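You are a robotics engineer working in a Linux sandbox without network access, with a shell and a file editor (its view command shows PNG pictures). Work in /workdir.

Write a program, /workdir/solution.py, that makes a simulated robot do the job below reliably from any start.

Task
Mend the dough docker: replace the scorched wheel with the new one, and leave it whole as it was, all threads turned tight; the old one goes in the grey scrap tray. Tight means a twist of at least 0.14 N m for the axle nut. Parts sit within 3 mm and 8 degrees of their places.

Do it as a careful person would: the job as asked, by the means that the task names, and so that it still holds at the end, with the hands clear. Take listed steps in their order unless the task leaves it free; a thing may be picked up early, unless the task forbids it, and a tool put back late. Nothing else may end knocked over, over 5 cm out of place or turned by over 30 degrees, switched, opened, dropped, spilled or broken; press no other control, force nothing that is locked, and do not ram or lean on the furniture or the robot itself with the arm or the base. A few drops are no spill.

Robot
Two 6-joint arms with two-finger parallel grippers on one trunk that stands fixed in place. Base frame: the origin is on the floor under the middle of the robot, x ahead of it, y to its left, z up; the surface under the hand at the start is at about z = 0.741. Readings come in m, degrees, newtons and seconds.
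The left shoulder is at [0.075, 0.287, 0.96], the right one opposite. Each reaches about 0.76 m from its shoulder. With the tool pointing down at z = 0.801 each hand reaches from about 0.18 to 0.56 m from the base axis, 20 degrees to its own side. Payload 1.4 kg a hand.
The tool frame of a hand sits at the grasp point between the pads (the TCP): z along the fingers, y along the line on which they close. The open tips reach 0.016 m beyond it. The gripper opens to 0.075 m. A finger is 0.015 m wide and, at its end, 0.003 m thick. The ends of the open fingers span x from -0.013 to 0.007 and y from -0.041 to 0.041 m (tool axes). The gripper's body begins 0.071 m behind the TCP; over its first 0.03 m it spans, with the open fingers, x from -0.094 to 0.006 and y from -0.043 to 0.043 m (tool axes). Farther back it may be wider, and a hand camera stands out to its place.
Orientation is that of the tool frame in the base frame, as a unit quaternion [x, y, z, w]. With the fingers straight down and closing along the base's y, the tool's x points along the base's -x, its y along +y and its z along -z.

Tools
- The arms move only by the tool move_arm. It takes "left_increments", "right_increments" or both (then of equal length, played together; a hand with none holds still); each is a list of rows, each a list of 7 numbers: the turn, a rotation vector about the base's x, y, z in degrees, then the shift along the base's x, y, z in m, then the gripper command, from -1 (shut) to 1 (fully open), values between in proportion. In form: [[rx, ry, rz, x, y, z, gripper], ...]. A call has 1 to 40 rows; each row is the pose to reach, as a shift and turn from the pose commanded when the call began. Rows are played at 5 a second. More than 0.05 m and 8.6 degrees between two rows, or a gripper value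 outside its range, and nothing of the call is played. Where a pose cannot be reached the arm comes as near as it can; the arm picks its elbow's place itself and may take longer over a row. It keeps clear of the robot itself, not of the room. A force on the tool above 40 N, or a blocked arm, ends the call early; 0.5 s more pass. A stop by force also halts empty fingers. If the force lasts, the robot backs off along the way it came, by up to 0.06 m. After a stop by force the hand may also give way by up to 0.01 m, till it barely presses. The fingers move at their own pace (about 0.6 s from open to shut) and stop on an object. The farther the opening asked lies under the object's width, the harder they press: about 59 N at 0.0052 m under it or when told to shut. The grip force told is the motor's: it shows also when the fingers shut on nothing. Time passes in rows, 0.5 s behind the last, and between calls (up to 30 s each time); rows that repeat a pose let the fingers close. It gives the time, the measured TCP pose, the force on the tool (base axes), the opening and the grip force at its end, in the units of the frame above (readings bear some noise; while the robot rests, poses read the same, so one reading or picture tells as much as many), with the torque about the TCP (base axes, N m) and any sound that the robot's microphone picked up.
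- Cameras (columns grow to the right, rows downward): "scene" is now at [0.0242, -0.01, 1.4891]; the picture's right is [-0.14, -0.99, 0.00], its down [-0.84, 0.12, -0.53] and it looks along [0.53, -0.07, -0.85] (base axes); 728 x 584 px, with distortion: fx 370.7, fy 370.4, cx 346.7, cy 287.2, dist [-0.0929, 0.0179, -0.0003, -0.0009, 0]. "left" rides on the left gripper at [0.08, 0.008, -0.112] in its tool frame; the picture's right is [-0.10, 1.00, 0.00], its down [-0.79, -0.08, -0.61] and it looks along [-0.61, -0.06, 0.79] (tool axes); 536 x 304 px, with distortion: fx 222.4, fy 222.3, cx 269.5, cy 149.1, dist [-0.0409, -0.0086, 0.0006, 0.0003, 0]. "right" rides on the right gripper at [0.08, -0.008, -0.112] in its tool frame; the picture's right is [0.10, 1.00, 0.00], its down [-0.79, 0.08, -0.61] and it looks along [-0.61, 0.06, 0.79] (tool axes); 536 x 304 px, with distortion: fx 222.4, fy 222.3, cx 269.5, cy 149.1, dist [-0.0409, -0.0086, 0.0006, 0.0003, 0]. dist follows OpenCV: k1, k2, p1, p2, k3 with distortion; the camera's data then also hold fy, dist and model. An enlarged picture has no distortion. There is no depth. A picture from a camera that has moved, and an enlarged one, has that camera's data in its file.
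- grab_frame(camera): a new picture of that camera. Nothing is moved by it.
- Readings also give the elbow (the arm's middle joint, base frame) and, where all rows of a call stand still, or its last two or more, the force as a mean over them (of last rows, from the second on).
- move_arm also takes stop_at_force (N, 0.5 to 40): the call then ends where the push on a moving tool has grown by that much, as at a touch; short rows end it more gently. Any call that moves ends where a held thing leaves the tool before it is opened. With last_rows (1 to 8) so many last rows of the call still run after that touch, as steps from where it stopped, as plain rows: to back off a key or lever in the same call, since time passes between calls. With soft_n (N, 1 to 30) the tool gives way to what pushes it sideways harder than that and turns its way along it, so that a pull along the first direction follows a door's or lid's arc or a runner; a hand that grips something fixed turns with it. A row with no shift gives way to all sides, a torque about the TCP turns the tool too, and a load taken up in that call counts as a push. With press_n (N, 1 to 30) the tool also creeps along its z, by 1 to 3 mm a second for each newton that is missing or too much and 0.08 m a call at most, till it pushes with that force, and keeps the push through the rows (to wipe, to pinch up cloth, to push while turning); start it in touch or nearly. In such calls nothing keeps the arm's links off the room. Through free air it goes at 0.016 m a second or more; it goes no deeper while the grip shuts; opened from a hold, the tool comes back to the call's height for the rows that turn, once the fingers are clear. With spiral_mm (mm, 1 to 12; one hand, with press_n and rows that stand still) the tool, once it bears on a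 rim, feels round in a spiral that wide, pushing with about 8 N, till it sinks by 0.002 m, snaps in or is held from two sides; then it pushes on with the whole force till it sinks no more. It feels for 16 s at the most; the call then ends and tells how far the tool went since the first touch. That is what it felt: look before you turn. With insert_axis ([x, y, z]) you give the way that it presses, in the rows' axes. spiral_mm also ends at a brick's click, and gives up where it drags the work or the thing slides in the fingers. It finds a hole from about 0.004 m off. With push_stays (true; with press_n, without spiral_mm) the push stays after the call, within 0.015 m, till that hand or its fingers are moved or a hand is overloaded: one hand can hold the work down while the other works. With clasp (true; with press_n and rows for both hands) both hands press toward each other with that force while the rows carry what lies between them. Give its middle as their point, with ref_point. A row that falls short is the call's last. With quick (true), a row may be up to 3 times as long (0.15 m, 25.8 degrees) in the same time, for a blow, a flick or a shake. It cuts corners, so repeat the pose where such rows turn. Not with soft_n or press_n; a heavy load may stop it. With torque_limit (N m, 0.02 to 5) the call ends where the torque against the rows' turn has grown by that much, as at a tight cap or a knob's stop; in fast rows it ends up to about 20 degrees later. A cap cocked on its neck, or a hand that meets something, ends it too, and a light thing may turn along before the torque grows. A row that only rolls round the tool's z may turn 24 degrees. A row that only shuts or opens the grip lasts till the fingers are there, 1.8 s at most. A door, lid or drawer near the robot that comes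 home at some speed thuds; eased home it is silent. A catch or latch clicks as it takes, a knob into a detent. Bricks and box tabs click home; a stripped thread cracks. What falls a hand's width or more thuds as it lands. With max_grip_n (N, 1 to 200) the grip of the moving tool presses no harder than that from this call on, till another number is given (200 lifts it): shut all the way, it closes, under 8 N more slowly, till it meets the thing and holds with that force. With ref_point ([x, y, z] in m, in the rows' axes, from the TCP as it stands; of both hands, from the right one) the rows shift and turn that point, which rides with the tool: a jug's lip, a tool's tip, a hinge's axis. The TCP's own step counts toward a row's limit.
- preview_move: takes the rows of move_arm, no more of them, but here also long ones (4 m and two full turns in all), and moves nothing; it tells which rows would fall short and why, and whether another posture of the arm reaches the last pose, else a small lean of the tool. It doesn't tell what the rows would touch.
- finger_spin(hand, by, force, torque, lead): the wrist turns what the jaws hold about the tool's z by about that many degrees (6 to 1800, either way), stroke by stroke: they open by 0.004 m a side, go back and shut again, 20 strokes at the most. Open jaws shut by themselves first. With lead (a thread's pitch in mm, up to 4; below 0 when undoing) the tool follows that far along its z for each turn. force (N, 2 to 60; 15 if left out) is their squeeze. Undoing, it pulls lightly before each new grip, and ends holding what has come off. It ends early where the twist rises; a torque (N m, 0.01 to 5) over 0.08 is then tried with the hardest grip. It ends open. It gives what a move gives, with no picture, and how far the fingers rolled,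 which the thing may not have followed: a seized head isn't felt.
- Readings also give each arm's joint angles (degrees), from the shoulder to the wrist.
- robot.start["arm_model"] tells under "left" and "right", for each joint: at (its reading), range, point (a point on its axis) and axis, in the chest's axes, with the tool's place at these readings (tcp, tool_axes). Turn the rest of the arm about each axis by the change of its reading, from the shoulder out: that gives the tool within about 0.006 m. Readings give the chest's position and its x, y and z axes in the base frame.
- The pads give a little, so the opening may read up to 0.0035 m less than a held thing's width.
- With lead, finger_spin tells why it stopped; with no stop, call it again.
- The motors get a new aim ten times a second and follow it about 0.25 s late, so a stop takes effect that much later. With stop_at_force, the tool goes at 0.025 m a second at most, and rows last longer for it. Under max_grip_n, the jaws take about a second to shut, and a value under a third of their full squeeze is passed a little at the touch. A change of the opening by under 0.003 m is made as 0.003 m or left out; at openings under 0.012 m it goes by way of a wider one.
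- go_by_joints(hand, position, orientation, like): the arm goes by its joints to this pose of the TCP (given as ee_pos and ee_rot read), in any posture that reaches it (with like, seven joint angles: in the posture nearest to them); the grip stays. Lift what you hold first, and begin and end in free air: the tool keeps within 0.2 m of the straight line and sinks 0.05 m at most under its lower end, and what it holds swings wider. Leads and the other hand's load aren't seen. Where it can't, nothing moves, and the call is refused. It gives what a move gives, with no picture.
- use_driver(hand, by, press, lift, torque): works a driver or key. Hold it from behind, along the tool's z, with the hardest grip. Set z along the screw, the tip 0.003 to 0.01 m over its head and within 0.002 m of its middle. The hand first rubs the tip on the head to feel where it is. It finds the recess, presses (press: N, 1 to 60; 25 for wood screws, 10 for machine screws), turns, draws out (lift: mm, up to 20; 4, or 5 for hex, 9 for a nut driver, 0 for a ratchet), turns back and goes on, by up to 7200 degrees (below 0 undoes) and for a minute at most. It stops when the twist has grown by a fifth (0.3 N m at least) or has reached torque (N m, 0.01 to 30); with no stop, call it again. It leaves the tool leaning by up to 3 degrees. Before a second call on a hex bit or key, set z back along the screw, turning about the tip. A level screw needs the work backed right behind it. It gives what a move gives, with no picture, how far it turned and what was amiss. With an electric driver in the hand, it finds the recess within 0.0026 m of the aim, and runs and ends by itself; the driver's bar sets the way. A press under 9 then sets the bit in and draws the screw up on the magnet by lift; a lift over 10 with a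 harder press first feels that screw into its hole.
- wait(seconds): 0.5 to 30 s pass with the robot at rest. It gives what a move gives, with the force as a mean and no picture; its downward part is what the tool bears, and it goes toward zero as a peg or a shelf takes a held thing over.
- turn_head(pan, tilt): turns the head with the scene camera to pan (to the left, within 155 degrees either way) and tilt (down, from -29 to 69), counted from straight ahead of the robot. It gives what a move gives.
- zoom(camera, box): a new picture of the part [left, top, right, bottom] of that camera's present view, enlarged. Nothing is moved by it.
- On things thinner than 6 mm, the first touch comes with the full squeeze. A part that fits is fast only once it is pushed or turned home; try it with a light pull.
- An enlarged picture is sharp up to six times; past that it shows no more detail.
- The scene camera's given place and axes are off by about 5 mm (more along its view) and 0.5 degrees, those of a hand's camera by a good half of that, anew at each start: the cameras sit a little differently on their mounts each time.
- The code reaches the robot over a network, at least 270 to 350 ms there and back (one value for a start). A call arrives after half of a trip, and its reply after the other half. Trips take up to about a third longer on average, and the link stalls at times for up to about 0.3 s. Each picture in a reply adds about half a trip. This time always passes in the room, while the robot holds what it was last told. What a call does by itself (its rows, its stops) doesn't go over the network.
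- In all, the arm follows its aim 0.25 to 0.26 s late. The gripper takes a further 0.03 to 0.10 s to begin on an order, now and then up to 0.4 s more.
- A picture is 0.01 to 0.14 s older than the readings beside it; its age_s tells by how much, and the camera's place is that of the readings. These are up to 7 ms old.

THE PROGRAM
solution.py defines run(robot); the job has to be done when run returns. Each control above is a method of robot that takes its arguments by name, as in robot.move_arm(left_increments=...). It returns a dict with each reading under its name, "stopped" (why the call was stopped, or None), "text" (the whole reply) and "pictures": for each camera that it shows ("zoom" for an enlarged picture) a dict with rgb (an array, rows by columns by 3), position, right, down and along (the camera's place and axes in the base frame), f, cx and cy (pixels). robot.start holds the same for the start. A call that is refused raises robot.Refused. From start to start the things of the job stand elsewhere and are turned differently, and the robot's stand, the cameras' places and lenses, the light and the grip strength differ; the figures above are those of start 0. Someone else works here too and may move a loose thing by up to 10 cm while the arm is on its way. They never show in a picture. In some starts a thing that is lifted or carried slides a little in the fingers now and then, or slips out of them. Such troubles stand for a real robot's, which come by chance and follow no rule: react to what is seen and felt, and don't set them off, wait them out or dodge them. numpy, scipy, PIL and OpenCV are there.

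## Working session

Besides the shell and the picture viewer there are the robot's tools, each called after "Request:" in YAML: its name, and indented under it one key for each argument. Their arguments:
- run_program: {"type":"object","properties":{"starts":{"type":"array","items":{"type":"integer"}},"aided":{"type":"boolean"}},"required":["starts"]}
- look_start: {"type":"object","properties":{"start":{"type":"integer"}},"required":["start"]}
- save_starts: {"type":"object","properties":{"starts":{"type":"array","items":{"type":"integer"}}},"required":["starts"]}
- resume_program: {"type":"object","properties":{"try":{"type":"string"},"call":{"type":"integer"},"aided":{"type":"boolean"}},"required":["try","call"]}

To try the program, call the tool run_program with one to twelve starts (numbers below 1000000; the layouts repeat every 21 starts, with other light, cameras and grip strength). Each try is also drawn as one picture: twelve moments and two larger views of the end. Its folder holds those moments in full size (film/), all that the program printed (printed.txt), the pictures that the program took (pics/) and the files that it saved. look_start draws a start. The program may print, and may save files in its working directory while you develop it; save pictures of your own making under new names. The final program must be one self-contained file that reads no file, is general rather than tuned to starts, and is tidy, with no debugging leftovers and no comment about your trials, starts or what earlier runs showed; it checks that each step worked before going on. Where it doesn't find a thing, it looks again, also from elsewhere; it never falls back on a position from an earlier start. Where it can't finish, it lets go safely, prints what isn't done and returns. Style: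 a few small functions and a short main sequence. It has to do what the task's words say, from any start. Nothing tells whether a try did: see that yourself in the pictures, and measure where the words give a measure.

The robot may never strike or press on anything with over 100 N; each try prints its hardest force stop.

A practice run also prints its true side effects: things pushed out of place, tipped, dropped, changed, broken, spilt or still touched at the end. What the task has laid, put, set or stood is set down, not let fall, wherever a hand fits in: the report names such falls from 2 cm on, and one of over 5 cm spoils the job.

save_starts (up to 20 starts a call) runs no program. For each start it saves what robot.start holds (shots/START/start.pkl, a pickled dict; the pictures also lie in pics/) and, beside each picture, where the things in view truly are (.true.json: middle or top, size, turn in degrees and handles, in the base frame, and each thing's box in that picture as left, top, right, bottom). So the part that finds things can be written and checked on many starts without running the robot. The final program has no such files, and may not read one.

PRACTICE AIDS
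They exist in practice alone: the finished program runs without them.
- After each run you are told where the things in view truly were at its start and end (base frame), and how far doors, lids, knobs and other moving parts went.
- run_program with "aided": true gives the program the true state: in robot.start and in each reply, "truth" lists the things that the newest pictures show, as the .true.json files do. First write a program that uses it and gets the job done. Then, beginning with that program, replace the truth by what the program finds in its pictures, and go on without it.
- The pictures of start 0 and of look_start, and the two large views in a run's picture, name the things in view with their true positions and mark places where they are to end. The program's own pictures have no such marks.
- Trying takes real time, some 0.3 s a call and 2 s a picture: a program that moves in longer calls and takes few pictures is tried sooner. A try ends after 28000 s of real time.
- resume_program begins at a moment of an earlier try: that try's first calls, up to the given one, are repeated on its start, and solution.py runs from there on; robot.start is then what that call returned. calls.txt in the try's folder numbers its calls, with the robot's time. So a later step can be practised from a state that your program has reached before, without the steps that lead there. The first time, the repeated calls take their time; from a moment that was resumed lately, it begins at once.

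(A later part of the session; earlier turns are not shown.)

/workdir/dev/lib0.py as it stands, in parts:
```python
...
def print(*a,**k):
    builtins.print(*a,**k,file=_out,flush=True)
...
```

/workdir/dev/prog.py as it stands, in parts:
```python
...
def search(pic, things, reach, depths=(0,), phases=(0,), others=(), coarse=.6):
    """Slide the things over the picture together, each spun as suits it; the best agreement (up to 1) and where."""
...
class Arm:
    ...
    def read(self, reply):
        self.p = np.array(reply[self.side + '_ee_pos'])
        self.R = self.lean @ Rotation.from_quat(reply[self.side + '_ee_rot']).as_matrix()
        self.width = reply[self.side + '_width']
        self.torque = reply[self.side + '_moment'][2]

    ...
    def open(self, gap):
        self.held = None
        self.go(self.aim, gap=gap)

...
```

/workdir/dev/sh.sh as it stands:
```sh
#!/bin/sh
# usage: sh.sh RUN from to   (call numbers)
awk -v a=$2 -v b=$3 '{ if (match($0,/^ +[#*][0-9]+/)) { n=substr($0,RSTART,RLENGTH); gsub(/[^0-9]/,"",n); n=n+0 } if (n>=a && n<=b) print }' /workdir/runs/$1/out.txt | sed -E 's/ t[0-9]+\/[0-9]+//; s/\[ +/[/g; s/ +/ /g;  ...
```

Request:
run_program:
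  starts: [21,22,24,28,29,30,32,33,34,36,37,39]
  aided: true

```text
start 21: the program ran to its end; ended at 1352 s after 718 calls; force stops 0; side effects: none; picture: runs/025_start21/film.png
truly, at the start (base frame, m): spiked wheel middle [0.496, 0.028, 0.767], turned -92.0 degrees; spiked wheel middle [0.496, 0.028, 0.791], turned -92.0 degrees; spiked wheel middle [0.496, 0.028, 0.814], turned -92.0 degrees; new wheel middle [0.469, 0.225, 0.747], turned 34.0 degrees; spiked wheel middle [0.496, 0.028, 0.862], turned -92.0 degrees; spiked wheel middle [0.496, 0.028, 0.886], turned -92.0 degrees; axle nut middle [0.496, 0.028, 0.905], turned -106.0 degrees; scorched wheel middle [0.496, 0.028, 0.838], turned -92.0 degrees; grey scrap tray top [0.378, -0.296, 0.745], turned -96.0 degrees; docker frame middle [0.493, -0.063, 0.831], turned -92.0 degrees; scrap tray middle [0.378, -0.296, 0.756], turned -96.0 degrees
truly, at the end (base frame, m): spiked wheel middle [0.496, 0.028, 0.767], turned -93.0 degrees; spiked wheel middle [0.496, 0.028, 0.791], turned -93.0 degrees; spiked wheel middle [0.496, 0.028, 0.814], turned -93.0 degrees; new wheel middle [0.496, 0.028, 0.838], turned 10.0 degrees; spiked wheel middle [0.496, 0.028, 0.862], turned -95.0 degrees; spiked wheel middle [0.496, 0.028, 0.886], turned -93.0 degrees; axle nut middle [0.496, 0.028, 0.904], turned 83.0 degrees; scorched wheel middle [0.374, -0.298, 0.751], turned -154.0 degrees; grey scrap tray top [0.379, -0.299, 0.745], turned -96.0 degrees; scrap tray middle [0.379, -0.299, 0.756], turned -96.0 degrees
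The docker is mended.

start 22: the program ran to its end; ended at 1030 s after 520 calls; force stops 0; side effects: none; picture: runs/025_start22/film.png
truly, at the start (base frame, m): spiked wheel middle [0.504, 0.026, 0.769], turned -103.0 degrees; spiked wheel middle [0.504, 0.026, 0.792], turned -103.0 degrees; spiked wheel middle [0.504, 0.026, 0.816], turned -103.0 degrees; new wheel middle [0.402, 0.107, 0.749], turned -163.0 degrees; spiked wheel middle [0.504, 0.026, 0.864], turned -103.0 degrees; spiked wheel middle [0.504, 0.026, 0.888], turned -103.0 degrees; axle nut middle [0.504, 0.026, 0.906], turned -103.0 degrees; scorched wheel middle [0.504, 0.026, 0.84], turned -103.0 degrees; grey scrap tray top [0.538, -0.324, 0.747], turned -119.0 degrees; docker frame middle [0.484, -0.063, 0.833], turned -103.0 degrees; scrap tray middle [0.538, -0.324, 0.758], turned -119.0 degrees
truly, at the end (base frame, m): spiked wheel middle [0.504, 0.026, 0.769], turned -98.0 degrees; spiked wheel middle [0.504, 0.026, 0.792], turned -98.0 degrees; spiked wheel middle [0.504, 0.026, 0.816], turned -98.0 degrees; new wheel middle [0.503, 0.027, 0.84], turned -155.0 degrees; spacer middle [0.503, 0.026, 0.852], turned -97.0 degrees; spiked wheel middle [0.376, 0.022, 0.761], turned -48.0 degrees; spacer middle [0.423, 0.184, 0.749], turned -93.0 degrees; spiked wheel middle [0.379, 0.013, 0.749], turned -157.0 degrees; axle nut middle [0.48, 0.145, 0.752], turned 81.0 degrees; scorched wheel middle [0.528, -0.333, 0.753], turned -171.0 degrees; grey scrap tray top [0.538, -0.323, 0.747], turned -120.0 degrees; scrap tray middle [0.538, -0.323, 0.758], turned -120.0 degrees
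Not done: put on the wheel 5; put on the spacer 5; put on the wheel 6; screw the nut on ti

start 24: the program ran to its end; ended at 1317 s after 738 calls; force stops 0; side effects: none; picture: runs/025_start24/film.png
truly, at the start (base frame, m): spiked wheel middle [0.503, 0.106, 0.759], turned -82.0 degrees; spiked wheel middle [0.503, 0.106, 0.783], turned -82.0 degrees; spiked wheel middle [0.503, 0.106, 0.806], turned -82.0 degrees; new wheel middle [0.36, 0.223, 0.739], turned 109.0 degrees; spiked wheel middle [0.503, 0.106, 0.854], turned -82.0 degrees; spiked wheel middle [0.503, 0.106, 0.878], turned -82.0 degrees; axle nut middle [0.503, 0.106, 0.898], turned 88.0 degrees; scorched wheel middle [0.503, 0.106, 0.83], turned -82.0 degrees; grey scrap tray top [0.432, -0.24, 0.737], turned -55.0 degrees; docker frame middle [0.515, 0.016, 0.823], turned -82.0 degrees; scrap tray middle [0.432, -0.24, 0.748], turned -55.0 degrees
truly, at the end (base frame, m): spiked wheel middle [0.503, 0.106, 0.759], turned -84.0 degrees; spiked wheel middle [0.503, 0.106, 0.783], turned -84.0 degrees; spiked wheel middle [0.503, 0.106, 0.806], turned -84.0 degrees; new wheel middle [0.503, 0.105, 0.83], turned 116.0 degrees; spiked wheel middle [0.503, 0.106, 0.854], turned -109.0 degrees; spiked wheel middle [0.503, 0.105, 0.878], turned 62.0 degrees; axle nut middle [0.503, 0.106, 0.896], turned 84.0 degrees; scorched wheel middle [0.431, -0.243, 0.743], turned -148.0 degrees; grey scrap tray top [0.432, -0.24, 0.737], turned -55.0 degrees; scrap tray middle [0.432, -0.24, 0.748], turned -55.0 degrees
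The docker is mended.

start 28: the program ran to its end; ended at 766 s after 420 calls; force stops 0; side effects: none; picture: runs/025_start28/film.png
truly, at the start (base frame, m): spiked wheel middle [0.456, 0.136, 0.764], turned -79.0 degrees; spacer middle [0.456, 0.136, 0.776], turned -79.0 degrees; spiked wheel middle [0.456, 0.136, 0.788], turned -79.0 degrees; spacer middle [0.456, 0.136, 0.8], turned -79.0 degrees; spiked wheel middle [0.456, 0.136, 0.812], turned -79.0 degrees; spacer middle [0.456, 0.136, 0.824], turned -79.0 degrees; new wheel middle [0.557, 0.09, 0.745], turned 123.0 degrees; spacer middle [0.456, 0.136, 0.848], turned -79.0 degrees; spiked wheel middle [0.456, 0.136, 0.86], turned -79.0 degrees; spacer middle [0.456, 0.136, 0.872], turned -79.0 degrees; spiked wheel middle [0.456, 0.136, 0.884], turned -79.0 degrees; axle nut middle [0.456, 0.136, 0.901], turned -79.0 degrees; scorched wheel middle [0.456, 0.136, 0.836], turned -79.0 degrees; grey scrap tray top [0.627, -0.084, 0.743], turned -106.0 degrees; docker frame middle [0.473, 0.047, 0.828], turned -79.0 degrees; scrap tray middle [0.627, -0.084, 0.754], turned -106.0 degrees
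truly, at the end (base frame, m): 
Not done: put on the spacer 4; put on the wheel 5; put on the spacer 5; put on the wheel 6

start 29: the program ran to its end; ended at 1460 s after 918 calls; force stops 0; side effects: dk wheel5 is still touched; dk nut is still touched; picture: runs/025_start29/film.png
truly, at the start (base frame, m): spiked wheel middle [0.442, 0.272, 0.773], turned -82.0 degrees; spacer middle [0.442, 0.272, 0.785], turned -82.0 degrees; spiked wheel middle [0.442, 0.272, 0.797], turned -82.0 degrees; spacer middle [0.442, 0.272, 0.809], turned -82.0 degrees; spiked wheel middle [0.442, 0.272, 0.821], turned -82.0 degrees; spacer middle [0.442, 0.272, 0.833], turned -82.0 degrees; new wheel middle [0.342, 0.093, 0.753], turned -69.0 degrees; spacer middle [0.442, 0.272, 0.856], turned -82.0 degrees; spiked wheel middle [0.442, 0.272, 0.868], turned -82.0 degrees; spacer middle [0.442, 0.272, 0.88], turned -82.0 degrees; spiked wheel middle [0.442, 0.272, 0.892], turned -82.0 degrees; axle nut middle [0.442, 0.272, 0.91], turned -82.0 degrees; scorched wheel middle [0.442, 0.272, 0.845], turned -82.0 degrees; grey scrap tray top [0.561, -0.059, 0.751], turned -92.0 degrees; docker frame middle [0.455, 0.182, 0.837], turned -82.0 degrees; scrap tray middle [0.561, -0.059, 0.762], turned -92.0 degrees
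truly, at the end (base frame, m): spiked wheel middle [0.442, 0.272, 0.774], turned -96.0 degrees; spiked wheel middle [0.443, 0.272, 0.797], turned -96.0 degrees; spiked wheel middle [0.443, 0.272, 0.821], turned -96.0 degrees; new wheel middle [0.444, 0.272, 0.845], turned -126.0 degrees; spacer middle [0.444, 0.272, 0.857], turned -128.0 degrees; spiked wheel middle [0.444, 0.272, 0.869], turned -128.0 degrees; spacer middle [0.444, 0.272, 0.881], turned -38.0 degrees; spiked wheel middle [0.445, 0.272, 0.893], turned 145.0 degrees; axle nut middle [0.445, 0.272, 0.912], turned 142.0 degrees; scorched wheel middle [0.551, -0.037, 0.757], turned -88.0 degrees; grey scrap tray top [0.561, -0.06, 0.751], turned -92.0 degrees; docker frame middle [0.456, 0.182, 0.837], turned -82.0 degrees; docker leaflet middle [0.793, 0.337, 0.88], turned -67.0 degrees; scrap tray middle [0.561, -0.06, 0.762], turned -92.0 degrees

start 30: the program ran to its end; ended at 1285 s after 684 calls; force stops 0; side effects: none; picture: runs/025_start30/film.png
truly, at the start (base frame, m): spiked wheel middle [0.493, 0.117, 0.757], turned -84.0 degrees; spacer middle [0.493, 0.117, 0.769], turned -84.0 degrees; spiked wheel middle [0.493, 0.117, 0.781], turned -84.0 degrees; spacer middle [0.493, 0.117, 0.793], turned -84.0 degrees; spiked wheel middle [0.493, 0.117, 0.805], turned -84.0 degrees; spacer middle [0.493, 0.117, 0.817], turned -84.0 degrees; new wheel middle [0.476, 0.375, 0.737], turned -143.0 degrees; spacer middle [0.493, 0.117, 0.841], turned -84.0 degrees; spiked wheel middle [0.493, 0.117, 0.852], turned -84.0 degrees; spacer middle [0.493, 0.117, 0.864], turned -84.0 degrees; spiked wheel middle [0.493, 0.117, 0.876], turned -84.0 degrees; axle nut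 middle [0.493, 0.117, 0.896], turned -22.0 degrees; scorched wheel middle [0.493, 0.117, 0.829], turned -84.0 degrees; grey scrap tray top [0.486, -0.209, 0.735], turned -109.0 degrees; scrap tray middle [0.486, -0.209, 0.746], turned -109.0 degrees; docker frame middle [0.501, 0.027, 0.821], turned -84.0 degrees
truly, at the end (base frame, m): spiked wheel middle [0.493, 0.117, 0.757], turned -85.0 degrees; spiked wheel middle [0.493, 0.117, 0.781], turned -85.0 degrees; spiked wheel middle [0.493, 0.117, 0.805], turned -85.0 degrees; new wheel middle [0.492, 0.117, 0.829], turned -174.0 degrees; spiked wheel middle [0.492, 0.117, 0.852], turned -85.0 degrees; spiked wheel middle [0.492, 0.117, 0.876], turned -76.0 degrees; axle nut middle [0.493, 0.117, 0.894], turned 143.0 degrees; scorched wheel middle [0.474, -0.208, 0.741], turned -108.0 degrees; grey scrap tray top [0.485, -0.21, 0.735], turned -109.0 degrees; scrap tray middle [0.485, -0.21, 0.746], turned -109.0 degrees
The docker is mended.

start 32: the program ran to its end; ended at 1585 s after 936 calls; force stops 0; side effects: dk wheel5 is still touched; picture: runs/025_start32/film.png
truly, at the start (base frame, m): spiked wheel middle [0.537, 0.246, 0.77], turned -86.0 degrees; spacer middle [0.537, 0.246, 0.782], turned -86.0 degrees; spiked wheel middle [0.537, 0.246, 0.794], turned -86.0 degrees; spacer middle [0.537, 0.246, 0.806], turned -86.0 degrees; spiked wheel middle [0.537, 0.246, 0.818], turned -86.0 degrees; spacer middle [0.537, 0.246, 0.83], turned -86.0 degrees; new wheel middle [0.386, 0.367, 0.75], turned 162.0 degrees; spacer middle [0.537, 0.246, 0.853], turned -86.0 degrees; spiked wheel middle [0.537, 0.246, 0.865], turned -86.0 degrees; spacer middle [0.537, 0.246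, 0.877], turned -86.0 degrees; spiked wheel middle [0.537, 0.246, 0.889], turned -86.0 degrees; axle nut middle [0.537, 0.246, 0.908], turned -127.0 degrees; scorched wheel middle [0.537, 0.246, 0.841], turned -86.0 degrees; grey scrap tray top [0.463, -0.106, 0.748], turned -94.0 degrees; scrap tray middle [0.463, -0.106, 0.759], turned -94.0 degrees; docker frame middle [0.543, 0.156, 0.834], turned -86.0 degrees
truly, at the end (base frame, m): spiked wheel middle [0.536, 0.245, 0.77], turned -91.0 degrees; spiked wheel middle [0.536, 0.245, 0.794], turned -91.0 degrees; spiked wheel middle [0.537, 0.245, 0.818], turned -91.0 degrees; new wheel middle [0.537, 0.245, 0.842], turned 129.0 degrees; spacer middle [0.537, 0.245, 0.853], turned -111.0 degrees; spiked wheel middle [0.537, 0.246, 0.865], turned -116.0 degrees; spacer middle [0.537, 0.246, 0.878], turned 117.0 degrees; spiked wheel middle [0.536, 0.246, 0.891], turned 25.0 degrees; axle nut middle [0.537, 0.246, 0.908], turned 120.0 degrees; scorched wheel middle [0.464, -0.103, 0.754], turned 54.0 degrees; grey scrap tray top [0.463, -0.104, 0.748], turned -94.0 degrees; docker frame middle [0.543, 0.155, 0.834], turned -86.0 degrees; docker leaflet middle [0.782, 0.407, 0.877], turned -74.0 degrees; scrap tray middle [0.463, -0.104, 0.759], turned -94.0 degrees

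start 33: the program ran to its end; ended at 1297 s after 720 calls; force stops 1, the hardest at 40 N; side effects: none; picture: runs/025_start33/film.png
truly, at the start (base frame, m): spiked wheel middle [0.529, 0.075, 0.766], turned -96.0 degrees; spiked wheel middle [0.529, 0.075, 0.79], turned -96.0 degrees; spiked wheel middle [0.529, 0.075, 0.814], turned -96.0 degrees; new wheel middle [0.458, 0.195, 0.746], turned 64.0 degrees; spiked wheel middle [0.529, 0.075, 0.861], turned -96.0 degrees; spiked wheel middle [0.529, 0.075, 0.885], turned -96.0 degrees; axle nut middle [0.529, 0.075, 0.905], turned -4.0 degrees; scorched wheel middle [0.529, 0.075, 0.837], turned -96.0 degrees; grey scrap tray top [0.462, -0.234, 0.744], turned -111.0 degrees; docker frame middle [0.519, -0.015, 0.83], turned -96.0 degrees; scrap tray middle [0.462, -0.234, 0.755], turned -111.0 degrees
truly, at the end (base frame, m): spiked wheel middle [0.528, 0.075, 0.766], turned -94.0 degrees; spacer middle [0.528, 0.075, 0.778], turned -94.0 degrees; spiked wheel middle [0.528, 0.075, 0.79], turned -94.0 degrees; spiked wheel middle [0.528, 0.075, 0.814], turned -94.0 degrees; new wheel middle [0.529, 0.074, 0.837], turned 38.0 degrees; spiked wheel middle [0.529, 0.074, 0.861], turned -95.0 degrees; spiked wheel middle [0.528, 0.075, 0.885], turned -104.0 degrees; axle nut middle [0.529, 0.075, 0.903], turned 168.0 degrees; scorched wheel middle [0.455, -0.247, 0.75], turned -144.0 degrees; grey scrap tray top [0.462, -0.234, 0.744], turned -111.0 degrees; scrap tray middle [0.462, -0.234, 0.755], turned -111.0 degrees
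The docker is mended.

start 34: the program ran to its end; ended at 1255 s after 678 calls; force stops 0; side effects: none; picture: runs/025_start34/film.png
truly, at the start (base frame, m): spiked wheel middle [0.497, 0.092, 0.759], turned -90.0 degrees; spiked wheel middle [0.497, 0.092, 0.783], turned -90.0 degrees; spiked wheel middle [0.497, 0.092, 0.807], turned -90.0 degrees; new wheel middle [0.425, 0.167, 0.739], turned -103.0 degrees; spiked wheel middle [0.497, 0.092, 0.854], turned -90.0 degrees; spiked wheel middle [0.497, 0.092, 0.878], turned -90.0 degrees; axle nut middle [0.497, 0.092, 0.898], turned 101.0 degrees; scorched wheel middle [0.497, 0.092, 0.831], turned -90.0 degrees; grey scrap tray top [0.52, -0.257, 0.737], turned -54.0 degrees; docker frame middle [0.497, 0.001, 0.823], turned -90.0 degrees; scrap tray middle [0.52, -0.257, 0.748], turned -54.0 degrees
truly, at the end (base frame, m): spiked wheel middle [0.497, 0.091, 0.759], turned -90.0 degrees; spiked wheel middle [0.497, 0.091, 0.783], turned -90.0 degrees; spiked wheel middle [0.497, 0.091, 0.807], turned -90.0 degrees; new wheel middle [0.497, 0.091, 0.831], turned -100.0 degrees; spiked wheel middle [0.497, 0.091, 0.855], turned -89.0 degrees; spiked wheel middle [0.496, 0.091, 0.879], turned -100.0 degrees; axle nut middle [0.497, 0.091, 0.896], turned 80.0 degrees; scorched wheel middle [0.524, -0.261, 0.743], turned -159.0 degrees; grey scrap tray top [0.52, -0.259, 0.737], turned -54.0 degrees; scrap tray middle [0.52, -0.259, 0.748], turned -54.0 degrees
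The docker is mended.

start 36: the program ran to its end; ended at 1301 s after 705 calls; force stops 0; side effects: dk old was dropped, not set down; picture: runs/025_start36/film.png
truly, at the start (base frame, m): spiked wheel middle [0.434, 0.311, 0.772], turned -77.0 degrees; spacer middle [0.434, 0.311, 0.784], turned -77.0 degrees; spiked wheel middle [0.434, 0.311, 0.796], turned -77.0 degrees; spacer middle [0.434, 0.311, 0.808], turned -77.0 degrees; spiked wheel middle [0.434, 0.311, 0.82], turned -77.0 degrees; spacer middle [0.434, 0.311, 0.832], turned -77.0 degrees; new wheel middle [0.453, 0.432, 0.752], turned 103.0 degrees; spiked wheel middle [0.434, 0.311, 0.868], turned -77.0 degrees; spiked wheel middle [0.434, 0.311, 0.892], turned -77.0 degrees; axle nut middle [0.434, 0.311, 0.909], turned -77.0 degrees; scorched wheel middle [0.434, 0.311, 0.844], turned -77.0 degrees; grey scrap tray top [0.478, -0.001, 0.75], turned -73.0 degrees; docker frame middle [0.455, 0.223, 0.836], turned -77.0 degrees; scrap tray middle [0.478, -0.001, 0.761], turned -73.0 degrees; docker leaflet middle [0.655, 0.438, 0.879], turned -67.0 degrees
truly, at the end (base frame, m): spiked wheel middle [0.435, 0.311, 0.772], turned -78.0 degrees; spiked wheel middle [0.435, 0.311, 0.796], turned -78.0 degrees; spiked wheel middle [0.435, 0.311, 0.82], turned -78.0 degrees; new wheel middle [0.435, 0.31, 0.844], turned 89.0 degrees; spiked wheel middle [0.435, 0.311, 0.868], turned -110.0 degrees; spiked wheel middle [0.435, 0.311, 0.892], turned -78.0 degrees; axle nut middle [0.434, 0.311, 0.909], turned 99.0 degrees; scorched wheel middle [0.486, 0.006, 0.756], turned -113.0 degrees; grey scrap tray top [0.478, -0.001, 0.75], turned -73.0 degrees; docker frame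 middle [0.455, 0.222, 0.836], turned -77.0 degrees; docker leaflet middle [0.655, 0.438, 0.879], turned -67.0 degrees
The docker is mended.

start 37: the program ran to its end; ended at 1234 s after 695 calls; force stops 0; side effects: none; picture: runs/025_start37/film.png
truly, at the start (base frame, m): spiked wheel middle [0.51, 0.171, 0.762], turned -93.0 degrees; spacer middle [0.51, 0.171, 0.774], turned -93.0 degrees; spiked wheel middle [0.51, 0.171, 0.786], turned -93.0 degrees; spacer middle [0.51, 0.171, 0.797], turned -93.0 degrees; spiked wheel middle [0.51, 0.171, 0.809], turned -93.0 degrees; spacer middle [0.51, 0.171, 0.821], turned -93.0 degrees; new wheel middle [0.554, 0.3, 0.742], turned -35.0 degrees; spacer middle [0.51, 0.171, 0.845], turned -93.0 degrees; spiked wheel middle [0.51, 0.171, 0.857], turned -93.0 degrees; spacer middle [0.51, 0.171, 0.869], turned -93.0 degrees; spiked wheel middle [0.51, 0.171, 0.881], turned -93.0 degrees; axle nut middle [0.51, 0.171, 0.899], turned 83.0 degrees; scorched wheel middle [0.51, 0.171, 0.833], turned -93.0 degrees; grey scrap tray top [0.429, -0.122, 0.74], turned -89.0 degrees; scrap tray middle [0.429, -0.122, 0.751], turned -89.0 degrees; docker frame middle [0.505, 0.08, 0.826], turned -93.0 degrees
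truly, at the end (base frame, m): spiked wheel middle [0.511, 0.17, 0.762], turned -94.0 degrees; spiked wheel middle [0.511, 0.17, 0.786], turned -94.0 degrees; spiked wheel middle [0.511, 0.17, 0.809], turned -94.0 degrees; new wheel middle [0.51, 0.17, 0.833], turned -53.0 degrees; spiked wheel middle [0.51, 0.17, 0.857], turned -105.0 degrees; spiked wheel middle [0.51, 0.17, 0.881], turned -79.0 degrees; axle nut middle [0.51, 0.171, 0.899], turned 31.0 degrees; scorched wheel middle [0.43, -0.125, 0.746], turned -119.0 degrees; grey scrap tray top [0.429, -0.122, 0.74], turned -89.0 degrees
The docker is mended.

start 39: the program ran to its end; ended at 1373 s after 756 calls; force stops 0; side effects: none; picture: runs/025_start39/film.png
truly, at the start (base frame, m): spiked wheel middle [0.518, 0.175, 0.759], turned -82.0 degrees; spacer middle [0.518, 0.175, 0.771], turned -82.0 degrees; spiked wheel middle [0.518, 0.175, 0.783], turned -82.0 degrees; spacer middle [0.518, 0.175, 0.795], turned -82.0 degrees; spiked wheel middle [0.518, 0.175, 0.807], turned -82.0 degrees; spacer middle [0.518, 0.175, 0.819], turned -82.0 degrees; new wheel middle [0.576, 0.282, 0.739], turned 98.0 degrees; spacer middle [0.518, 0.175, 0.843], turned -82.0 degrees; spiked wheel middle [0.518, 0.175, 0.854], turned -82.0 degrees; spacer middle [0.518, 0.175, 0.866], turned -82.0 degrees; spiked wheel middle [0.518, 0.175, 0.878], turned -82.0 degrees; axle nut middle [0.518, 0.175, 0.896], turned -82.0 degrees; scorched wheel middle [0.518, 0.175, 0.831], turned -82.0 degrees; grey scrap tray top [0.488, -0.166, 0.737], turned -89.0 degrees; scrap tray middle [0.488, -0.166, 0.748], turned -89.0 degrees; docker frame middle [0.531, 0.085, 0.823], turned -82.0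 degrees
truly, at the end (base frame, m): spiked wheel middle [0.518, 0.175, 0.759], turned -82.0 degrees; spiked wheel middle [0.518, 0.175, 0.783], turned -82.0 degrees; spiked wheel middle [0.518, 0.175, 0.807], turned -82.0 degrees; new wheel middle [0.518, 0.175, 0.831], turned 59.0 degrees; spiked wheel middle [0.518, 0.175, 0.854], turned -94.0 degrees; spiked wheel middle [0.518, 0.175, 0.878], turned -82.0 degrees; axle nut middle [0.518, 0.175, 0.896], turned 93.0 degrees; scorched wheel middle [0.49, -0.166, 0.743], turned 174.0 degrees; grey scrap tray top [0.488, -0.167, 0.737], turned -89.0 degrees
The docker is mended.
```

```bash
cd /workdir/dev; cat > ev.py <<'E'
import re,glob,sys
for f in sorted(sum((glob.glob(f'/workdir/runs/{a}*/out.txt') for a in sys.argv[1:]),[])):
    n=0;out=[];want=0;last=None
    for l in open(f):
        m=re.match(r'\s+[#*](\d+)',l)
        if m:n=m[1]
        if l.startswith('=='):step=l.split()[1]
        if l.startswith('INJECT'):
            v=[list(map(float,x.split())) for x in re.findall(r'\[([^]]*)\]',l)];out.append(f"\n  [{step}]#{n} INJ {l.split()[1]} h{v[0][2]-v[2][2]+150:.0f} d{((v[0][0]-v[2][0])**2+(v[0][1]-v[2][1])**2)**.5:.0f}");want=1;last='inj'
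        elif 'left the tool' in l and last!='inj' and 'drops' not in l:pass
        if 'TRUE' in l and want:out.append('-> '+l.strip()[5:].replace('0.',''));want=0
        if l.startswith('PRINT Snag'):
            t=l.strip()[12:]
            if 'slipped' in t:
                if last!='inj':out.append(f"\n  [{step}]#{n} SLIP {t.split()[1]}");want=1
            else:out.append(f'#{n}'+('' if t==last else f' [{step}] {t}'))
            last=t
        if 'WATCHDOG' in l or 'HOOK' in l or 'Traceback' in l:out.append(l.strip())
    print(f.split('/')[-2],l.strip()[3:],' '.join(out))
E
python3 ev.py 025
```

```text
025_start21 end call 718 t1326 real 4317s cpu 164s #18 [0] the axle was not seen.
025_start22 end call 520 t1020 real 2453s cpu 203s 
  [2]#180 INJ wheel h29 d132 -> spiked wheel 383 012 749 y-157 t0 
  [4]#226 INJ wheel h193 d124 -> spiked wheel 376 022 761 y-48 t0; spiked wheel 379 013 749 y-157 t0 #237 [4] the wheel 5 was not found. #247 #256 #266 #475 #484 #493 #502 #511 #520
025_start24 end call 738 t1293 real 3966s cpu 169s 
  [2]#149 INJ wheel h192 d84 -> spiked wheel 426 -012 743 y26 t167 
  [7]#249 INJ wheel h82 d228 
  [10]#413 INJ wheel h194 d44 
  [11]#473 INJ spacer h128 d120 
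  [11]#495 INJ spacer h85 d122 -> new wheel 503 106 830 y117 t0; spiked wheel 504 106 878 y48 t180; scorched wheel 431 -243 743 y-148 t0
025_start28 end call 420 t766 real 2034s cpu 107s 
  [1]#153 INJ nut h194 d86 -> axle nut 349 349 750 y-103 t172 
  [2]#174 INJ wheel h108 d125 
  [9]#345 INJ spacer h191 d90 #359 [9] the spacer 4 was not found. #373 #388 #403 #418
025_start29 end call 919 t1460 real 6262s cpu 156s 
  [1]#160 INJ nut h194 d94 -> axle nut 472 618 756 y96 t180 
  [2]#189 INJ wheel h196 d113 -> spiked wheel 479 402 755 y64 t175 #518 [13] the axle nut cannot be reached. #784 [13] the nut does not get tight. WATCHDOG
025_start30 end call 684 t1259 real 4121s cpu 131s 
  [5]#240 INJ spacer h78 d165 -> spacer 433 250 737 y-67 t0 
  [8]#293 INJ wheel h192 d190 -> new wheel 478 373 737 y-144 t0
025_start32 end call 937 t1585 real 5575s cpu 207s 
  [1]#131 INJ nut h112 d105 -> axle nut 421 232 753 y95 t180 #177 [3] the fingers missed the spacer. 
  [7]#267 INJ wheel h196 d333 -> scorched wheel 534 246 941 y-84 t0 
  [9]#375 INJ spacer h154 d189 -> spacer 371 280 750 y-93 t0 #612 [13] the nut is not to be seen on the axle. #646 [13] the axle nut cannot be reached. #663 [13] the axle nut was not found. #752 [13] the axle nut could not be taken up. #910 [13] the nut does not get tight. WATCHDOG
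025_start33 end call 720 t1272 real 4282s cpu 134s 
  [8]#322 INJ wheel h101 d147 -> new wheel 467 196 746 y64 t0 #463 [10] the left arm was stopped on its way.
025_start34 end call 678 t1231 real 3862s cpu 150s 
  [1]#119 INJ nut h177 d7 #119 [1] the left arm was stopped on its way. 
  [1]#124 INJ nut h87 d126 -> axle nut 378 083 742 y72 t0 
  [3]#173 INJ spacer h121 d136 -> spacer 396 -015 739 y-106 t0 
  [7]#250 INJ wheel h122 d234 -> scorched wheel 321 -045 739 y-119 t0 
  [11]#447 INJ spacer h180 d146 -> spacer 406 -022 739 y-105 t0
025_start36 end call 705 t1273 real 4210s cpu 163s 
  [4]#225 INJ wheel h196 d169 -> spiked wheel 379 219 752 y-83 t0; axle nut 322 249 755 y62 t0 
  [7]#271 INJ wheel h67 d306 -> scorched wheel 486 006 756 y-113 t0 
  [10]#375 INJ wheel h128 d113 -> spiked wheel 388 214 752 y-83 t0 
  [10]#396 INJ wheel h95 d115 
  [10]#419 INJ wheel h194 d14 -> spiked wheel 374 258 752 y-95 t0
025_start37 end call 695 t1209 real 4093s cpu 127s 
  [2]#167 INJ wheel h194 d39 -> spiked wheel 418 259 742 y-88 t0 
  [13]#513 INJ nut h191 d8 -> axle nut 417 155 745 y47 t0 
  [13]#531 INJ nut h74 d103 -> axle nut 413 157 745 y50 t0
025_start39 end call 756 t1346 real 4172s cpu 186s 
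  [7]#311 INJ wheel h192 d311 -> scorched wheel 394 -079 739 y-134 t0 
  [7]#333 INJ wheel h118 d280 -> scorched wheel 396 -075 739 y-134 t0
```

```bash
cd /workdir/dev; ./sh.sh 025_start33 438 482 200; ./sh.sh 025_start21 9 20 160
```

```text
 #438 l travel p [522.2 76.5 952.5] lag [0.9 -0.3 -0.2] h-26 F [-4.5 2.0 -1.3] Mz 0.02 w 52.9 
 #439 l travel p [523.4 76.6 941.0] lag [-0.3 -0.4 -2.5] h-26 F [5.2 -3.7 1.3] Mz 0.03 w 52.9 
 *440 see_held wheel score 0.66 fit 0.80 p [530.2 72.7 927.7] tilt [-0.6 0.1] yaw 26
 *441 see_axle spacer score 0.59 fit 0.60 p [529.8 74.9 849.8] tilt [-0.1 -0.0] yaw 169
 lean [-0.8 -0.8 0.0] p [529.5 74.9 849.8]
 #442 l settle p [522.5 79.0 938.5] lag [0.0 -0.7 1.0] h-26 F [-0.5 -0.3 0.5] Mz 0.01 w 52.9 
 *443 see_held wheel score 0.69 fit 0.80 p [530.0 75.2 926.3] tilt [-0.1 0.1] yaw 27
 *444 see_axle spacer score 0.59 fit 0.56 p [530.8 74.6 848.9] tilt [0.1 -0.3] yaw -167
 lean [-1.1 -1.0 0.0] p [531.0 74.1 848.9]
 #445 l lower p [522.3 77.2 934.6] lag [1.2 -0.0 0.9] h-25 F [-5.4 2.7 -1.6] Mz -0.04 w 52.9 
 #446 l lower p [523.4 77.3 933.2] lag [1.2 0.4 -1.7] h-26 F [4.4 -2.0 1.2] Mz -0.02 w 52.9 
 #447 l lower p [522.8 78.4 925.0] lag [1.7 -0.3 2.5] h-26 F [-4.4 3.2 -1.7] Mz -0.01 w 52.9 
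 #448 l lower p [524.1 78.2 923.2] lag [0.9 -0.7 0.3] h-26 F [-3.7 2.9 -0.3] Mz -0.01 w 52.9 
 #449 l lower p [523.8 79.0 916.2] lag [0.4 -2.0 3.3] h-26 F [5.2 -3.7 0.4] Mz 0.01 w 52.9 
 #450 l lower p [523.0 77.9 911.5] lag [0.8 -2.1 4.0] h-26 F [1.2 -0.9 -1.0] Mz -0.01 w 52.9 
 #451 l lower p [524.8 76.4 910.1] lag [-0.7 -0.8 1.4] h-25 F [2.7 -0.2 1.5] Mz -0.02 w 52.9 
 #452 l lower p [523.5 77.5 906.3] lag [-0.9 -0.5 1.2] h-26 F [5.2 -2.0 1.4] Mz 0.01 w 52.9 
 #453 l lower p [522.4 76.1 901.8] lag [0.1 1.1 1.7] h-26 F [-5.7 3.1 -1.5] Mz -0.01 w 52.9 
 #454 l lower p [523.4 77.5 901.0] lag [-0.0 1.3 -1.5] h-26 F [0.8 -0.7 0.5] Mz -0.01 w 52.9 
 #455 l lower p [522.6 77.3 896.9] lag [0.7 1.8 -1.4] h-26 F [-0.6 -0.2 0.1] Mz -0.01 w 52.9 
 #456 l lower p [523.5 78.1 891.6] lag [0.5 1.4 -0.1] h-25 F [3.7 -2.6 1.0] Mz -0.03 w 52.9 
 #457 l lower p [523.0 77.5 887.5] lag [0.9 1.7 0.0] h-26 F [0.3 0.3 0.2] Mz -0.03 w 52.9 
 #458 l lower p [523.6 77.9 882.7] lag [0.6 1.5 0.8] h-26 F [5.1 -2.7 0.5] Mz 0.03 w 52.9 
 #459 l lower p [523.6 78.1 878.8] lag [0.3 1.2 0.7] h-26 F [-1.1 0.4 0.3] Mz -0.02 w 52.9 
 #460 l lower p [523.0 77.9 873.3] lag [0.7 1.0 2.2] h-26 F [-0.2 -0.1 0.8] Mz 0.01 w 52.9 
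 #461 l lower p [523.8 77.5 872.1] lag [0.2 1.2 -0.6] h-26 F [-5.1 1.0 0.6] Mz 0.02 w 52.9 
 #462 l lower p [524.2 77.3 872.3] lag [-0.7 1.7 -3.9] h-26 F [-0.7 -0.2 1.3] Mz 0.00 w 52.9 
 #463 l lower p [526.3 76.0 875.3] lag [0.0 0.0 0.0] h-26 F [0.9 0.4 -0.1] Mz -0.04 w 53.2 ['stops so far: 1, the hardest at 40 N', 'stopped in row 1 (left hand): the force on the tool passed its limi
PRINT Snag: the left arm was stopped on its way.
 #464 l travel p [519.4 79.1 932.3] lag [3.9 -1.4 7.0] h-26 F [-0.9 0.6 0.0] Mz -0.03 w 53.2 ['stops so far: 1, the hardest at 40 N']
 *465 see_held wheel score 0.61 fit 0.81 p [526.5 75.3 922.8] tilt [1.4 1.8] yaw 28
 *466 see_axle spacer score 0.54 fit 0.69 p [530.5 73.3 850.1] tilt [0.4 0.2] yaw -143
 lean [-0.9 -1.4 0.0] p [531.1 73.6 850.1]
 #467 l settle p [524.9 78.2 939.4] lag [2.7 -2.6 -0.1] h-26 F [-3.3 1.8 -1.3] Mz -0.03 w 53.2 ['stops so far: 1, the hardest at 40 N']
 #468 l settle p [524.2 76.6 938.0] lag [2.6 -2.5 1.3] h-27 F [-0.9 1.8 -0.4] Mz -0.05 w 53.2 ['stops so far: 1, the hardest at 40 N']
 *469 see_held wheel score 0.64 fit 0.77 p [531.1 73.8 927.3] tilt [-0.2 0.1] yaw 28
 *470 see_axle spacer score 0.57 fit 0.65 p [530.7 72.3 850.0] tilt [-0.6 0.3] yaw -134
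 lean [-0.7 -0.7 0.0] p [529.8 72.7 849.9]
 #471 l lower p [522.6 77.5 928.9] lag [2.9 -4.5 6.4] h-27 F [-4.8 1.6 -1.4] Mz 0.01 w 53.2 ['stops so far: 1, the hardest at 40 N']
 #472 l lower p [522.9 74.8 926.2] lag [3.0 -3.4 5.1] h-27 F [2.9 -2.3 -0.1] Mz 0.01 w 53.2 ['stops so far: 1, the hardest at 40 N']
 #473 l lower p [523.3 75.3 922.3] lag [2.7 -2.8 5.0] h-27 F [1.7 -0.4 -0.3] Mz 0.02 w 53.2 ['stops so far: 1, the hardest at 40 N']
 #474 l lower p [522.4 76.0 917.1] lag [3.3 -3.0 6.2] h-27 F [-1.6 1.3 -1.0] Mz 0.01 w 53.2 ['stops so far: 1, the hardest at 40 N']
 #475 l lower p [524.0 75.9 916.6] lag [2.4 -3.0 2.7] h-27 F [1.5 -1.1 1.1] Mz 0.04 w 53.2 ['stops so far: 1, the hardest at 40 N']
 #476 l lower p [522.4 75.5 912.0] lag [3.0 -2.6 3.3] h-27 F [0.6 -1.5 -0.3] Mz -0.01 w 53.2 ['stops so far: 1, the hardest at 40 N']
 #477 l lower p [523.1 75.5 909.9] lag [2.9 -2.3 1.4] h-27 F [0.2 -0.4 0.6] Mz 0.00 w 53.2 ['stops so far: 1, the hardest at 40 N']
 #478 l lower p [523.5 75.1 907.9] lag [2.4 -1.5 -0.6] h-27 F [2.0 -0.4 0.4] Mz -0.01 w 53.2 ['stops so far: 1, the hardest at 40 N']
 #479 l lower p [524.5 75.6 907.7] lag [0.9 -1.2 -4.4] h-27 F [1.7 -0.1 2.5] Mz -0.01 w 53.2 ['stops so far: 1, the hardest at 40 N']
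 #480 l lower p [522.1 76.1 898.0] lag [1.9 -1.5 1.3] h-27 F [-5.2 3.0 -1.5] Mz -0.04 w 53.2 ['stops so far: 1, the hardest at 40 N']
 #481 l lower p [523.4 76.4 893.9] lag [1.5 -2.0 1.4] h-27 F [-0.3 0.1 0.1] Mz 0.01 w 53.2 ['stops so far: 1, the hardest at 40 N']
 #482 l lower p [522.0 75.9 889.6] lag [2.5 -2.0 1.7] h-27 F [1.7 -0.6 0.0] Mz -0.05 w 53.2 ['stops so far: 1, the hardest at 40 N']
 *11 find_docker wheel score 0.41 fit 0.59 p [500.8 32.6 881.0] tilt [-0.2 -0.3] yaw 28
 *12 find_tray tray score 0.97 fit 0.50 p [381.4 -287.3 735.4] tilt [-0.0 -0.3] yaw 83
 *13 find_part wheel score 0.59 fit 0.62 p [475.9 230.5 742.0] tilt [0.3 -0.3] yaw 34
 looks new wheel True face [164.0 172.0 170.0] rel 0.10 0.12 0.09
 way way_to_take nut ('left', '[500.8 32.5 898.6]', 'swing 0', 30, '[25.0 30.0]')
 #15 l travel p [497.0 36.8 950.5] lag [-1.1 -1.4 -2.0] h-31 F [-5.9 3.6 -0.8] Mz -0.02 w 48.1 
 #16 l travel p [497.3 37.3 944.7] lag [-1.4 -1.9 -4.4] h-31 F [0.2 -1.0 0.2] Mz 0.01 w 48.1 
 *17 see_axle nut score 0.41 fit 0.55 p [495.1 12.0 917.4] tilt [-5.2 1.3] yaw 39
 *18 see_axle wheel score 0.37 fit 0.38 p [498.7 8.6 896.4] tilt [-2.5 1.5] yaw 55
PRINT Snag: the axle was not seen.
 #19 l calibrate p [497.3 37.4 944.6] lag [-1.4 -2.0 -4.3] h-31 F [0.5 0.0 0.1] Mz -0.01 w 48.1 
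 *20 calibrate finger score 0.88 fit 0.88 p [509.5 58.4 944.5] tilt [24.9 -14.7] yaw 149
```

```bash
cd /workdir/dev; ./sh.sh 025_start21 20 42 160; for f in ../runs/02[15]_*/out.txt; do grep -m2 "see_axle" $f | awk '{printf "%s %s %s | ", $5,$7,$0~/nut/?"":""}' ; grep -m1 -A0 "lean" $f | cut -c1-30 | tr '\n' ' '; python3 - $f <<'E'
import re,sys,numpy as np
T=open(sys.argv[1]).read();a=re.search(r"way_to_take nut \('\w+', '\[([^]]*)",T)[1];b=re.search(r"see_axle nut.*? p \[([^]]*)",T)[1];print((np.array(b.split(),float)-np.array(a.split(),float)).round(),sys.argv[1][8:19])
E
done
```

```text
 *20 calibrate finger score 0.88 fit 0.88 p [509.5 58.4 944.5] tilt [24.9 -14.7] yaw 149
 #21 r calibrate p [267.7 -477.7 999.6] lag [2.3 -2.3 0.4] h-40 F [-0.4 0.3 -0.2] Mz -0.03 w 75.1 
 *22 calibrate finger score 0.91 fit 0.86 p [291.8 -448.6 999.4] tilt [7.3 -6.4] yaw 140
 #23 l rise p [496.5 37.3 950.3] lag [-0.6 -1.9 -1.8] h-31 F [-1.2 1.0 0.2] Mz 0.00 w 48.1 
 #24 l step_aside p [270.0 479.9 1000.1] lag [0.0 0.1 -0.1] h40 F [-2.0 -2.7 -2.5] Mz 0.00 w 48.1 
 *27 find_docker wheel score 0.42 fit 0.59 p [500.3 32.6 881.7] tilt [-0.2 -0.4] yaw 28
 *28 find_tray tray score 0.96 fit 0.53 p [381.0 -287.3 736.8] tilt [-0.1 -0.1] yaw 83
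 *29 find_part wheel score 0.58 fit 0.62 p [475.7 230.5 742.4] tilt [0.3 -0.3] yaw 34
 looks new wheel True face [163.0 172.0 169.0] rel 0.10 0.12 0.09
 way way_to_take nut ('left', '[500.2 32.5 899.3]', 'swing 0', 30, '[25.0 30.0]')
 #31 l travel p [496.9 35.7 951.4] lag [-1.6 -0.3 -2.2] h-31 F [-4.4 2.8 -1.3] Mz 0.01 w 48.1 
 #32 l travel p [496.0 35.9 944.1] lag [-0.7 -0.5 -3.0] h-31 F [2.1 -1.0 0.8] Mz 0.01 w 48.1 
 *33 see_axle nut score 0.38 fit 0.52 p [497.0 4.6 916.7] tilt [-3.4 2.0] yaw 36
 *34 see_axle wheel score 0.37 fit 0.65 p [499.6 2.8 897.5] tilt [-4.9 2.6] yaw 57
 lean [2.6 4.9 0.0] p [495.6 4.9 895.9]
== 1 take_nut_off () call 34 t102 real 269s cpu 66s
 #35 l rise p [495.6 35.5 966.3] lag [-0.3 -0.1 -2.9] h-31 F [-2.2 1.4 -1.7] Mz 0.03 w 48.1 
 #36 l travel p [490.6 8.7 960.2] lag [0.3 -0.6 3.2] h-34 F [3.6 -2.8 0.2] Mz 0.02 w 48.1 
 #37 l travel p [490.6 8.8 953.0] lag [0.3 -0.7 2.2] h-34 F [1.7 -2.1 0.2] Mz 0.00 w 48.1 
 *38 see_axle wheel score 0.52 fit 0.68 p [494.4 4.4 899.6] tilt [0.0 0.1] yaw 57
 lean [2.8 4.9 0.0] p [494.5 4.5 899.6]
 *38 lift_over nut score 0.82 fit 0.77 p [494.4 4.5 918.2] tilt [0.2 -0.0] yaw 73
 lift 1.05
 #39 l travel p [489.9 8.5 953.3] lag [-0.1 -0.8 5.6] h-34 F [-0.2 -0.1 -0.6] Mz 0.00 w 48.1 
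 #40 l settle p [491.1 9.2 934.4] lag [-1.3 -1.5 1.7] h-34 F [0.4 -0.8 1.5] Mz 0.07 w 48.1 
 #41 l lower p [489.3 7.9 928.2] lag [-0.9 -1.7 3.9] h-34 F [0.9 -1.2 0.2] Mz 0.01 w 48.1 
 #42 l grip_nut p [494.4 9.3 932.6] lag [-1.0 0.8 -2.5] h-80 F [1.1 -1.3 0.1] Mz 0.03 w 48.1 
0.53 0.60  | 0.47 0.75  |       lean [2.1 1.4 0.0] p [46 [-3. -9. 10.] 021_start10
0.49 0.60  | 0.50 0.64  |       lean [1.4 0.6 0.0] p [52 [-3.  5. -3.] 021_start14
0.52 0.67  | 0.53 0.72  |       lean [-1.3 -1.2  0.0] p  [ 6.  2. -5.] 021_start17
0.42 0.69  | 0.38 0.72  |       lean [-2.4  4.8  0.0] p  [ 7. -0.  1.] 021_start19
0.48 0.68  | 0.48 0.64  |       lean [ 2.3 -0.6  0.0] p  [ 5. -2. 11.] 021_start5/
0.48 0.63  | 0.44 0.76  |       lean [ 2.9 -2.5  0.0] p  [-2. -6. -8.] 021_start6/
0.56 0.68  | 0.51 0.68  |       lean [-1.4  1.3  0.0] p  [ 6. -1. -5.] 021_start7/
0.49 0.68  | 0.44 0.69  |       lean [ 0.8 -3.8  0.0] p  [ -0.   4. -16.] 021_start8/
0.41 0.55  | 0.37 0.38  |       lean [2.6 4.9 0.0] p [49 [ -6. -20.  19.] 025_start21
0.52 0.68  | 0.48 0.73  |       lean [0.4 1.7 0.0] p [50 [ 3. -7. -3.] 025_start22
0.46 0.52  | 0.43 0.68  |       lean [3.7 0.9 0.0] p [50 [ 5. -6.  5.] 025_start24
0.49 0.71  | 0.52 0.68  |       lean [-1.4  1.2  0.0] p  [ 1. -5.  6.] 025_start28
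0.49 0.73  | 0.44 0.74  |       lean [ 0.7 -3.7  0.0] p  [  7.  -3. -13.] 025_start29
0.43 0.48  | 0.45 0.62  |       lean [ 1.4 -1.1  0.0] p  [ 7. -2. -2.] 025_start30
0.47 0.61  | 0.43 0.75  |       lean [ 2.2 -2.4  0.0] p  [-5. -4. -6.] 025_start32
0.52 0.55  | 0.50 0.69  |       lean [-0.5 -0.7  0.0] p  [-3. -5. -2.] 025_start33
0.45 0.53  | 0.48 0.72  |       lean [-0.3  1.1  0.0] p  [ 9. -2.  3.] 025_start34
0.50 0.68  | 0.47 0.68  |       lean [ 2.6 -0.2  0.0] p  [ 5. -6. -1.] 025_start36
0.51 0.67  | 0.49 0.69  |       lean [0.8 0.8 0.0] p [51 [ 9. -6.  0.] 025_start37
0.53 0.75  | 0.47 0.76  |       lean [1.0 1.9 0.0] p [51 [ 3. -1. 13.] 025_start39
```

```bash
cd /workdir/dev; python3 - <<'E'
import re,glob,numpy as np,collections
D=collections.defaultdict(list)
for f in sorted(glob.glob('/workdir/runs/025_*/out.txt')):
    r=f.split('/')[-2][9:]
    for m in re.finditer(r'\*(\d+) (\w+) (\w+) score (\S+) fit (\S+)',open(f).read()):
        flip=r in('28','29','32') and m[3]=='nut' and int(m[1])>130
        D[m[2],m[3]+'F'*flip].append((float(m[4]),float(m[5]),r,m[1]))
for k,v in sorted(D.items()):
    a=np.array([x[:2] for x in v]);print(k,len(v),'score',np.percentile(a[:,0],[0,5,25,50,100]).round(2),'fit',np.percentile(a[:,1],[0,5,25,50,100]).round(2))
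for k in D:
    if k[0]=='find_part':print(k,' '.join('%.2f/%.2f:%s#%s'%x for x in sorted(D[k]) if x[0]>.36 and x[0]<.6 and x[2]!='22'))
E
./sh.sh 025_start24 150 160 150 | grep -E "find_part|looks"; grep -n -A12 "^== 12" ../runs/025_start24/out.txt | cut -c1-130 | grep -E "see_|lean|shut"
```

```text
('calibrate', 'finger') 27 score [0.75 0.84 0.91 0.92 0.98] fit [0.59 0.7  0.84 0.9  0.96]
('find_docker', 'wheel') 13 score [0.4  0.41 0.42 0.44 0.49] fit [0.59 0.59 0.62 0.65 0.7 ]
('find_part', 'nut') 3 score [0.79 0.79 0.8  0.81 0.82] fit [0.74 0.74 0.74 0.75 0.79]
('find_part', 'nutF') 83 score [0.21 0.21 0.28 0.34 0.79] fit [0.18 0.27 0.31 0.38 0.75]
('find_part', 'spacer') 16 score [0.36 0.37 0.42 0.43 0.96] fit [0.21 0.24 0.3  0.4  0.88]
('find_part', 'wheel') 79 score [0.21 0.24 0.42 0.58 0.77] fit [0.   0.2  0.3  0.6  0.71]
('find_tray', 'tray') 38 score [0.91 0.92 0.94 0.95 0.97] fit [0.31 0.32 0.44 0.5  0.66]
('lift_over', 'nut') 154 score [0.43 0.62 0.74 0.78 0.87] fit [0.49 0.66 0.71 0.73 0.8 ]
('lift_over', 'nutF') 21 score [0.45 0.53 0.55 0.57 0.81] fit [0.43 0.44 0.5  0.53 0.78]
('lift_over', 'spacer') 46 score [0.73 0.81 0.84 0.86 0.89] fit [0.71 0.75 0.83 0.88 0.93]
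('lift_over', 'wheel') 69 score [0.5  0.52 0.56 0.59 0.68] fit [0.65 0.67 0.71 0.73 0.78]
('see_axle', 'nut') 13 score [0.38 0.4  0.45 0.49 0.53] fit [0.48 0.5  0.53 0.61 0.75]
('see_axle', 'spacer') 236 score [0.22 0.26 0.3  0.52 0.72] fit [0.29 0.36 0.44 0.62 0.76]
('see_axle', 'wheel') 353 score [0.37 0.41 0.46 0.5  0.66] fit [0.38 0.54 0.6  0.66 0.77]
('see_held', 'nut') 13 score [0.69 0.7  0.7  0.72 0.79] fit [0.73 0.74 0.75 0.76 0.81]
('see_held', 'nutF') 3 score [0.5  0.5  0.5  0.51 0.55] fit [0.53 0.53 0.54 0.54 0.57]
('see_held', 'spacer') 31 score [0.72 0.74 0.76 0.78 0.86] fit [0.81 0.81 0.85 0.87 0.91]
('see_held', 'wheel') 56 score [0.55 0.62 0.64 0.66 0.71] fit [0.73 0.76 0.78 0.79 0.83]
('see_loose', 'nut') 19 score [0.65 0.78 0.8  0.81 0.85] fit [0.71 0.74 0.76 0.8  0.85]
('see_loose', 'nutF') 17 score [0.11 0.21 0.28 0.31 0.73] fit [0.05 0.19 0.25 0.33 0.71]
('see_loose', 'spacer') 49 score [0.39 0.92 0.93 0.94 0.96] fit [0.36 0.83 0.86 0.9  0.94]
('see_loose', 'wheel') 96 score [0.13 0.43 0.52 0.61 0.7 ] fit [0.15 0.57 0.64 0.73 0.82]
('see_tray', 'tray') 12 score [0.73 0.78 0.85 0.88 0.93] fit [0.44 0.45 0.52 0.6  0.69]
('find_part', 'wheel') 0.48/0.22:33#332 0.52/0.60:21#341 0.53/0.59:21#718 0.53/0.59:36#278 0.53/0.61:39#340 0.53/0.62:39#317 0.54/0.57:39#756 0.55/0.57:39#387 0.55/0.58:29#308 0.56/0.59:28#288 0.56/0.64:21#303 0.56/0.66:34#257 0.57/0.59:36#705 0.58/0.55:32#313 0.58/0.62:21#29 0.58/0.65:39#350 0.58/0.66:32#273 0.59/0.61:24#294 0.59/0.61:24#738 0.59/0.61:34#294 0.59/0.62:21#13
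('find_part', 'spacer') 0.37/0.36:28#413 0.38/0.35:28#383 0.41/0.25:28#412 0.42/0.21:28#368 0.42/0.27:28#397 0.42/0.30:28#354 0.42/0.44:28#370 0.44/0.30:28#382
('find_part', 'nutF') 0.37/0.30:32#718 0.37/0.40:29#169 0.38/0.47:29#532 0.40/0.53:29#534 0.41/0.41:32#663 0.41/0.50:32#646 0.42/0.39:32#704 0.42/0.50:32#720 0.42/0.58:29#176 0.42/0.62:29#568 0.43/0.39:32#663 0.43/0.41:32#699 0.43/0.42:32#671 0.43/0.46:32#704 0.43/0.47:32#748 0.44/0.39:32#685 0.44/0.42:32#743 0.44/0.45:32#619 0.44/0.46:32#628 0.44/0.68:32#690 0.45/0.41:32#654 0.45/0.41:32#729 0.45/0.43:32#637 0.45/0.62:32#676 0.46/0.47:29#552 0.46/0.52:32#676 0.47/0.44:32#713 0.47/0.48:32#734 0.48/0.34:29#552 0.49/0.36:29#174 0.50/0.38:29#534 0.51/0.35:32#659 0.51/0.41:29#552 0.52/0.31:32#642 0.52/0.43:32#642
('find_part', 'nut') 
 *158 find_part wheel score 0.64 fit 0.66 p [422.4 -7.5 744.0] tilt [0.4 -0.3] yaw 2
 looks wheel 6 True face [226.0 215.5 192.0] rel 0.33 0.40 0.41
683-  *544 see_loose wheel score 0.61 fit 0.73 p [418.4 -11.8 744.5] tilt [1.4 0.6] yaw 4
685-      lean [ 4.4 -0.1  0.0] p [419.7 -11.3 744.6]
```

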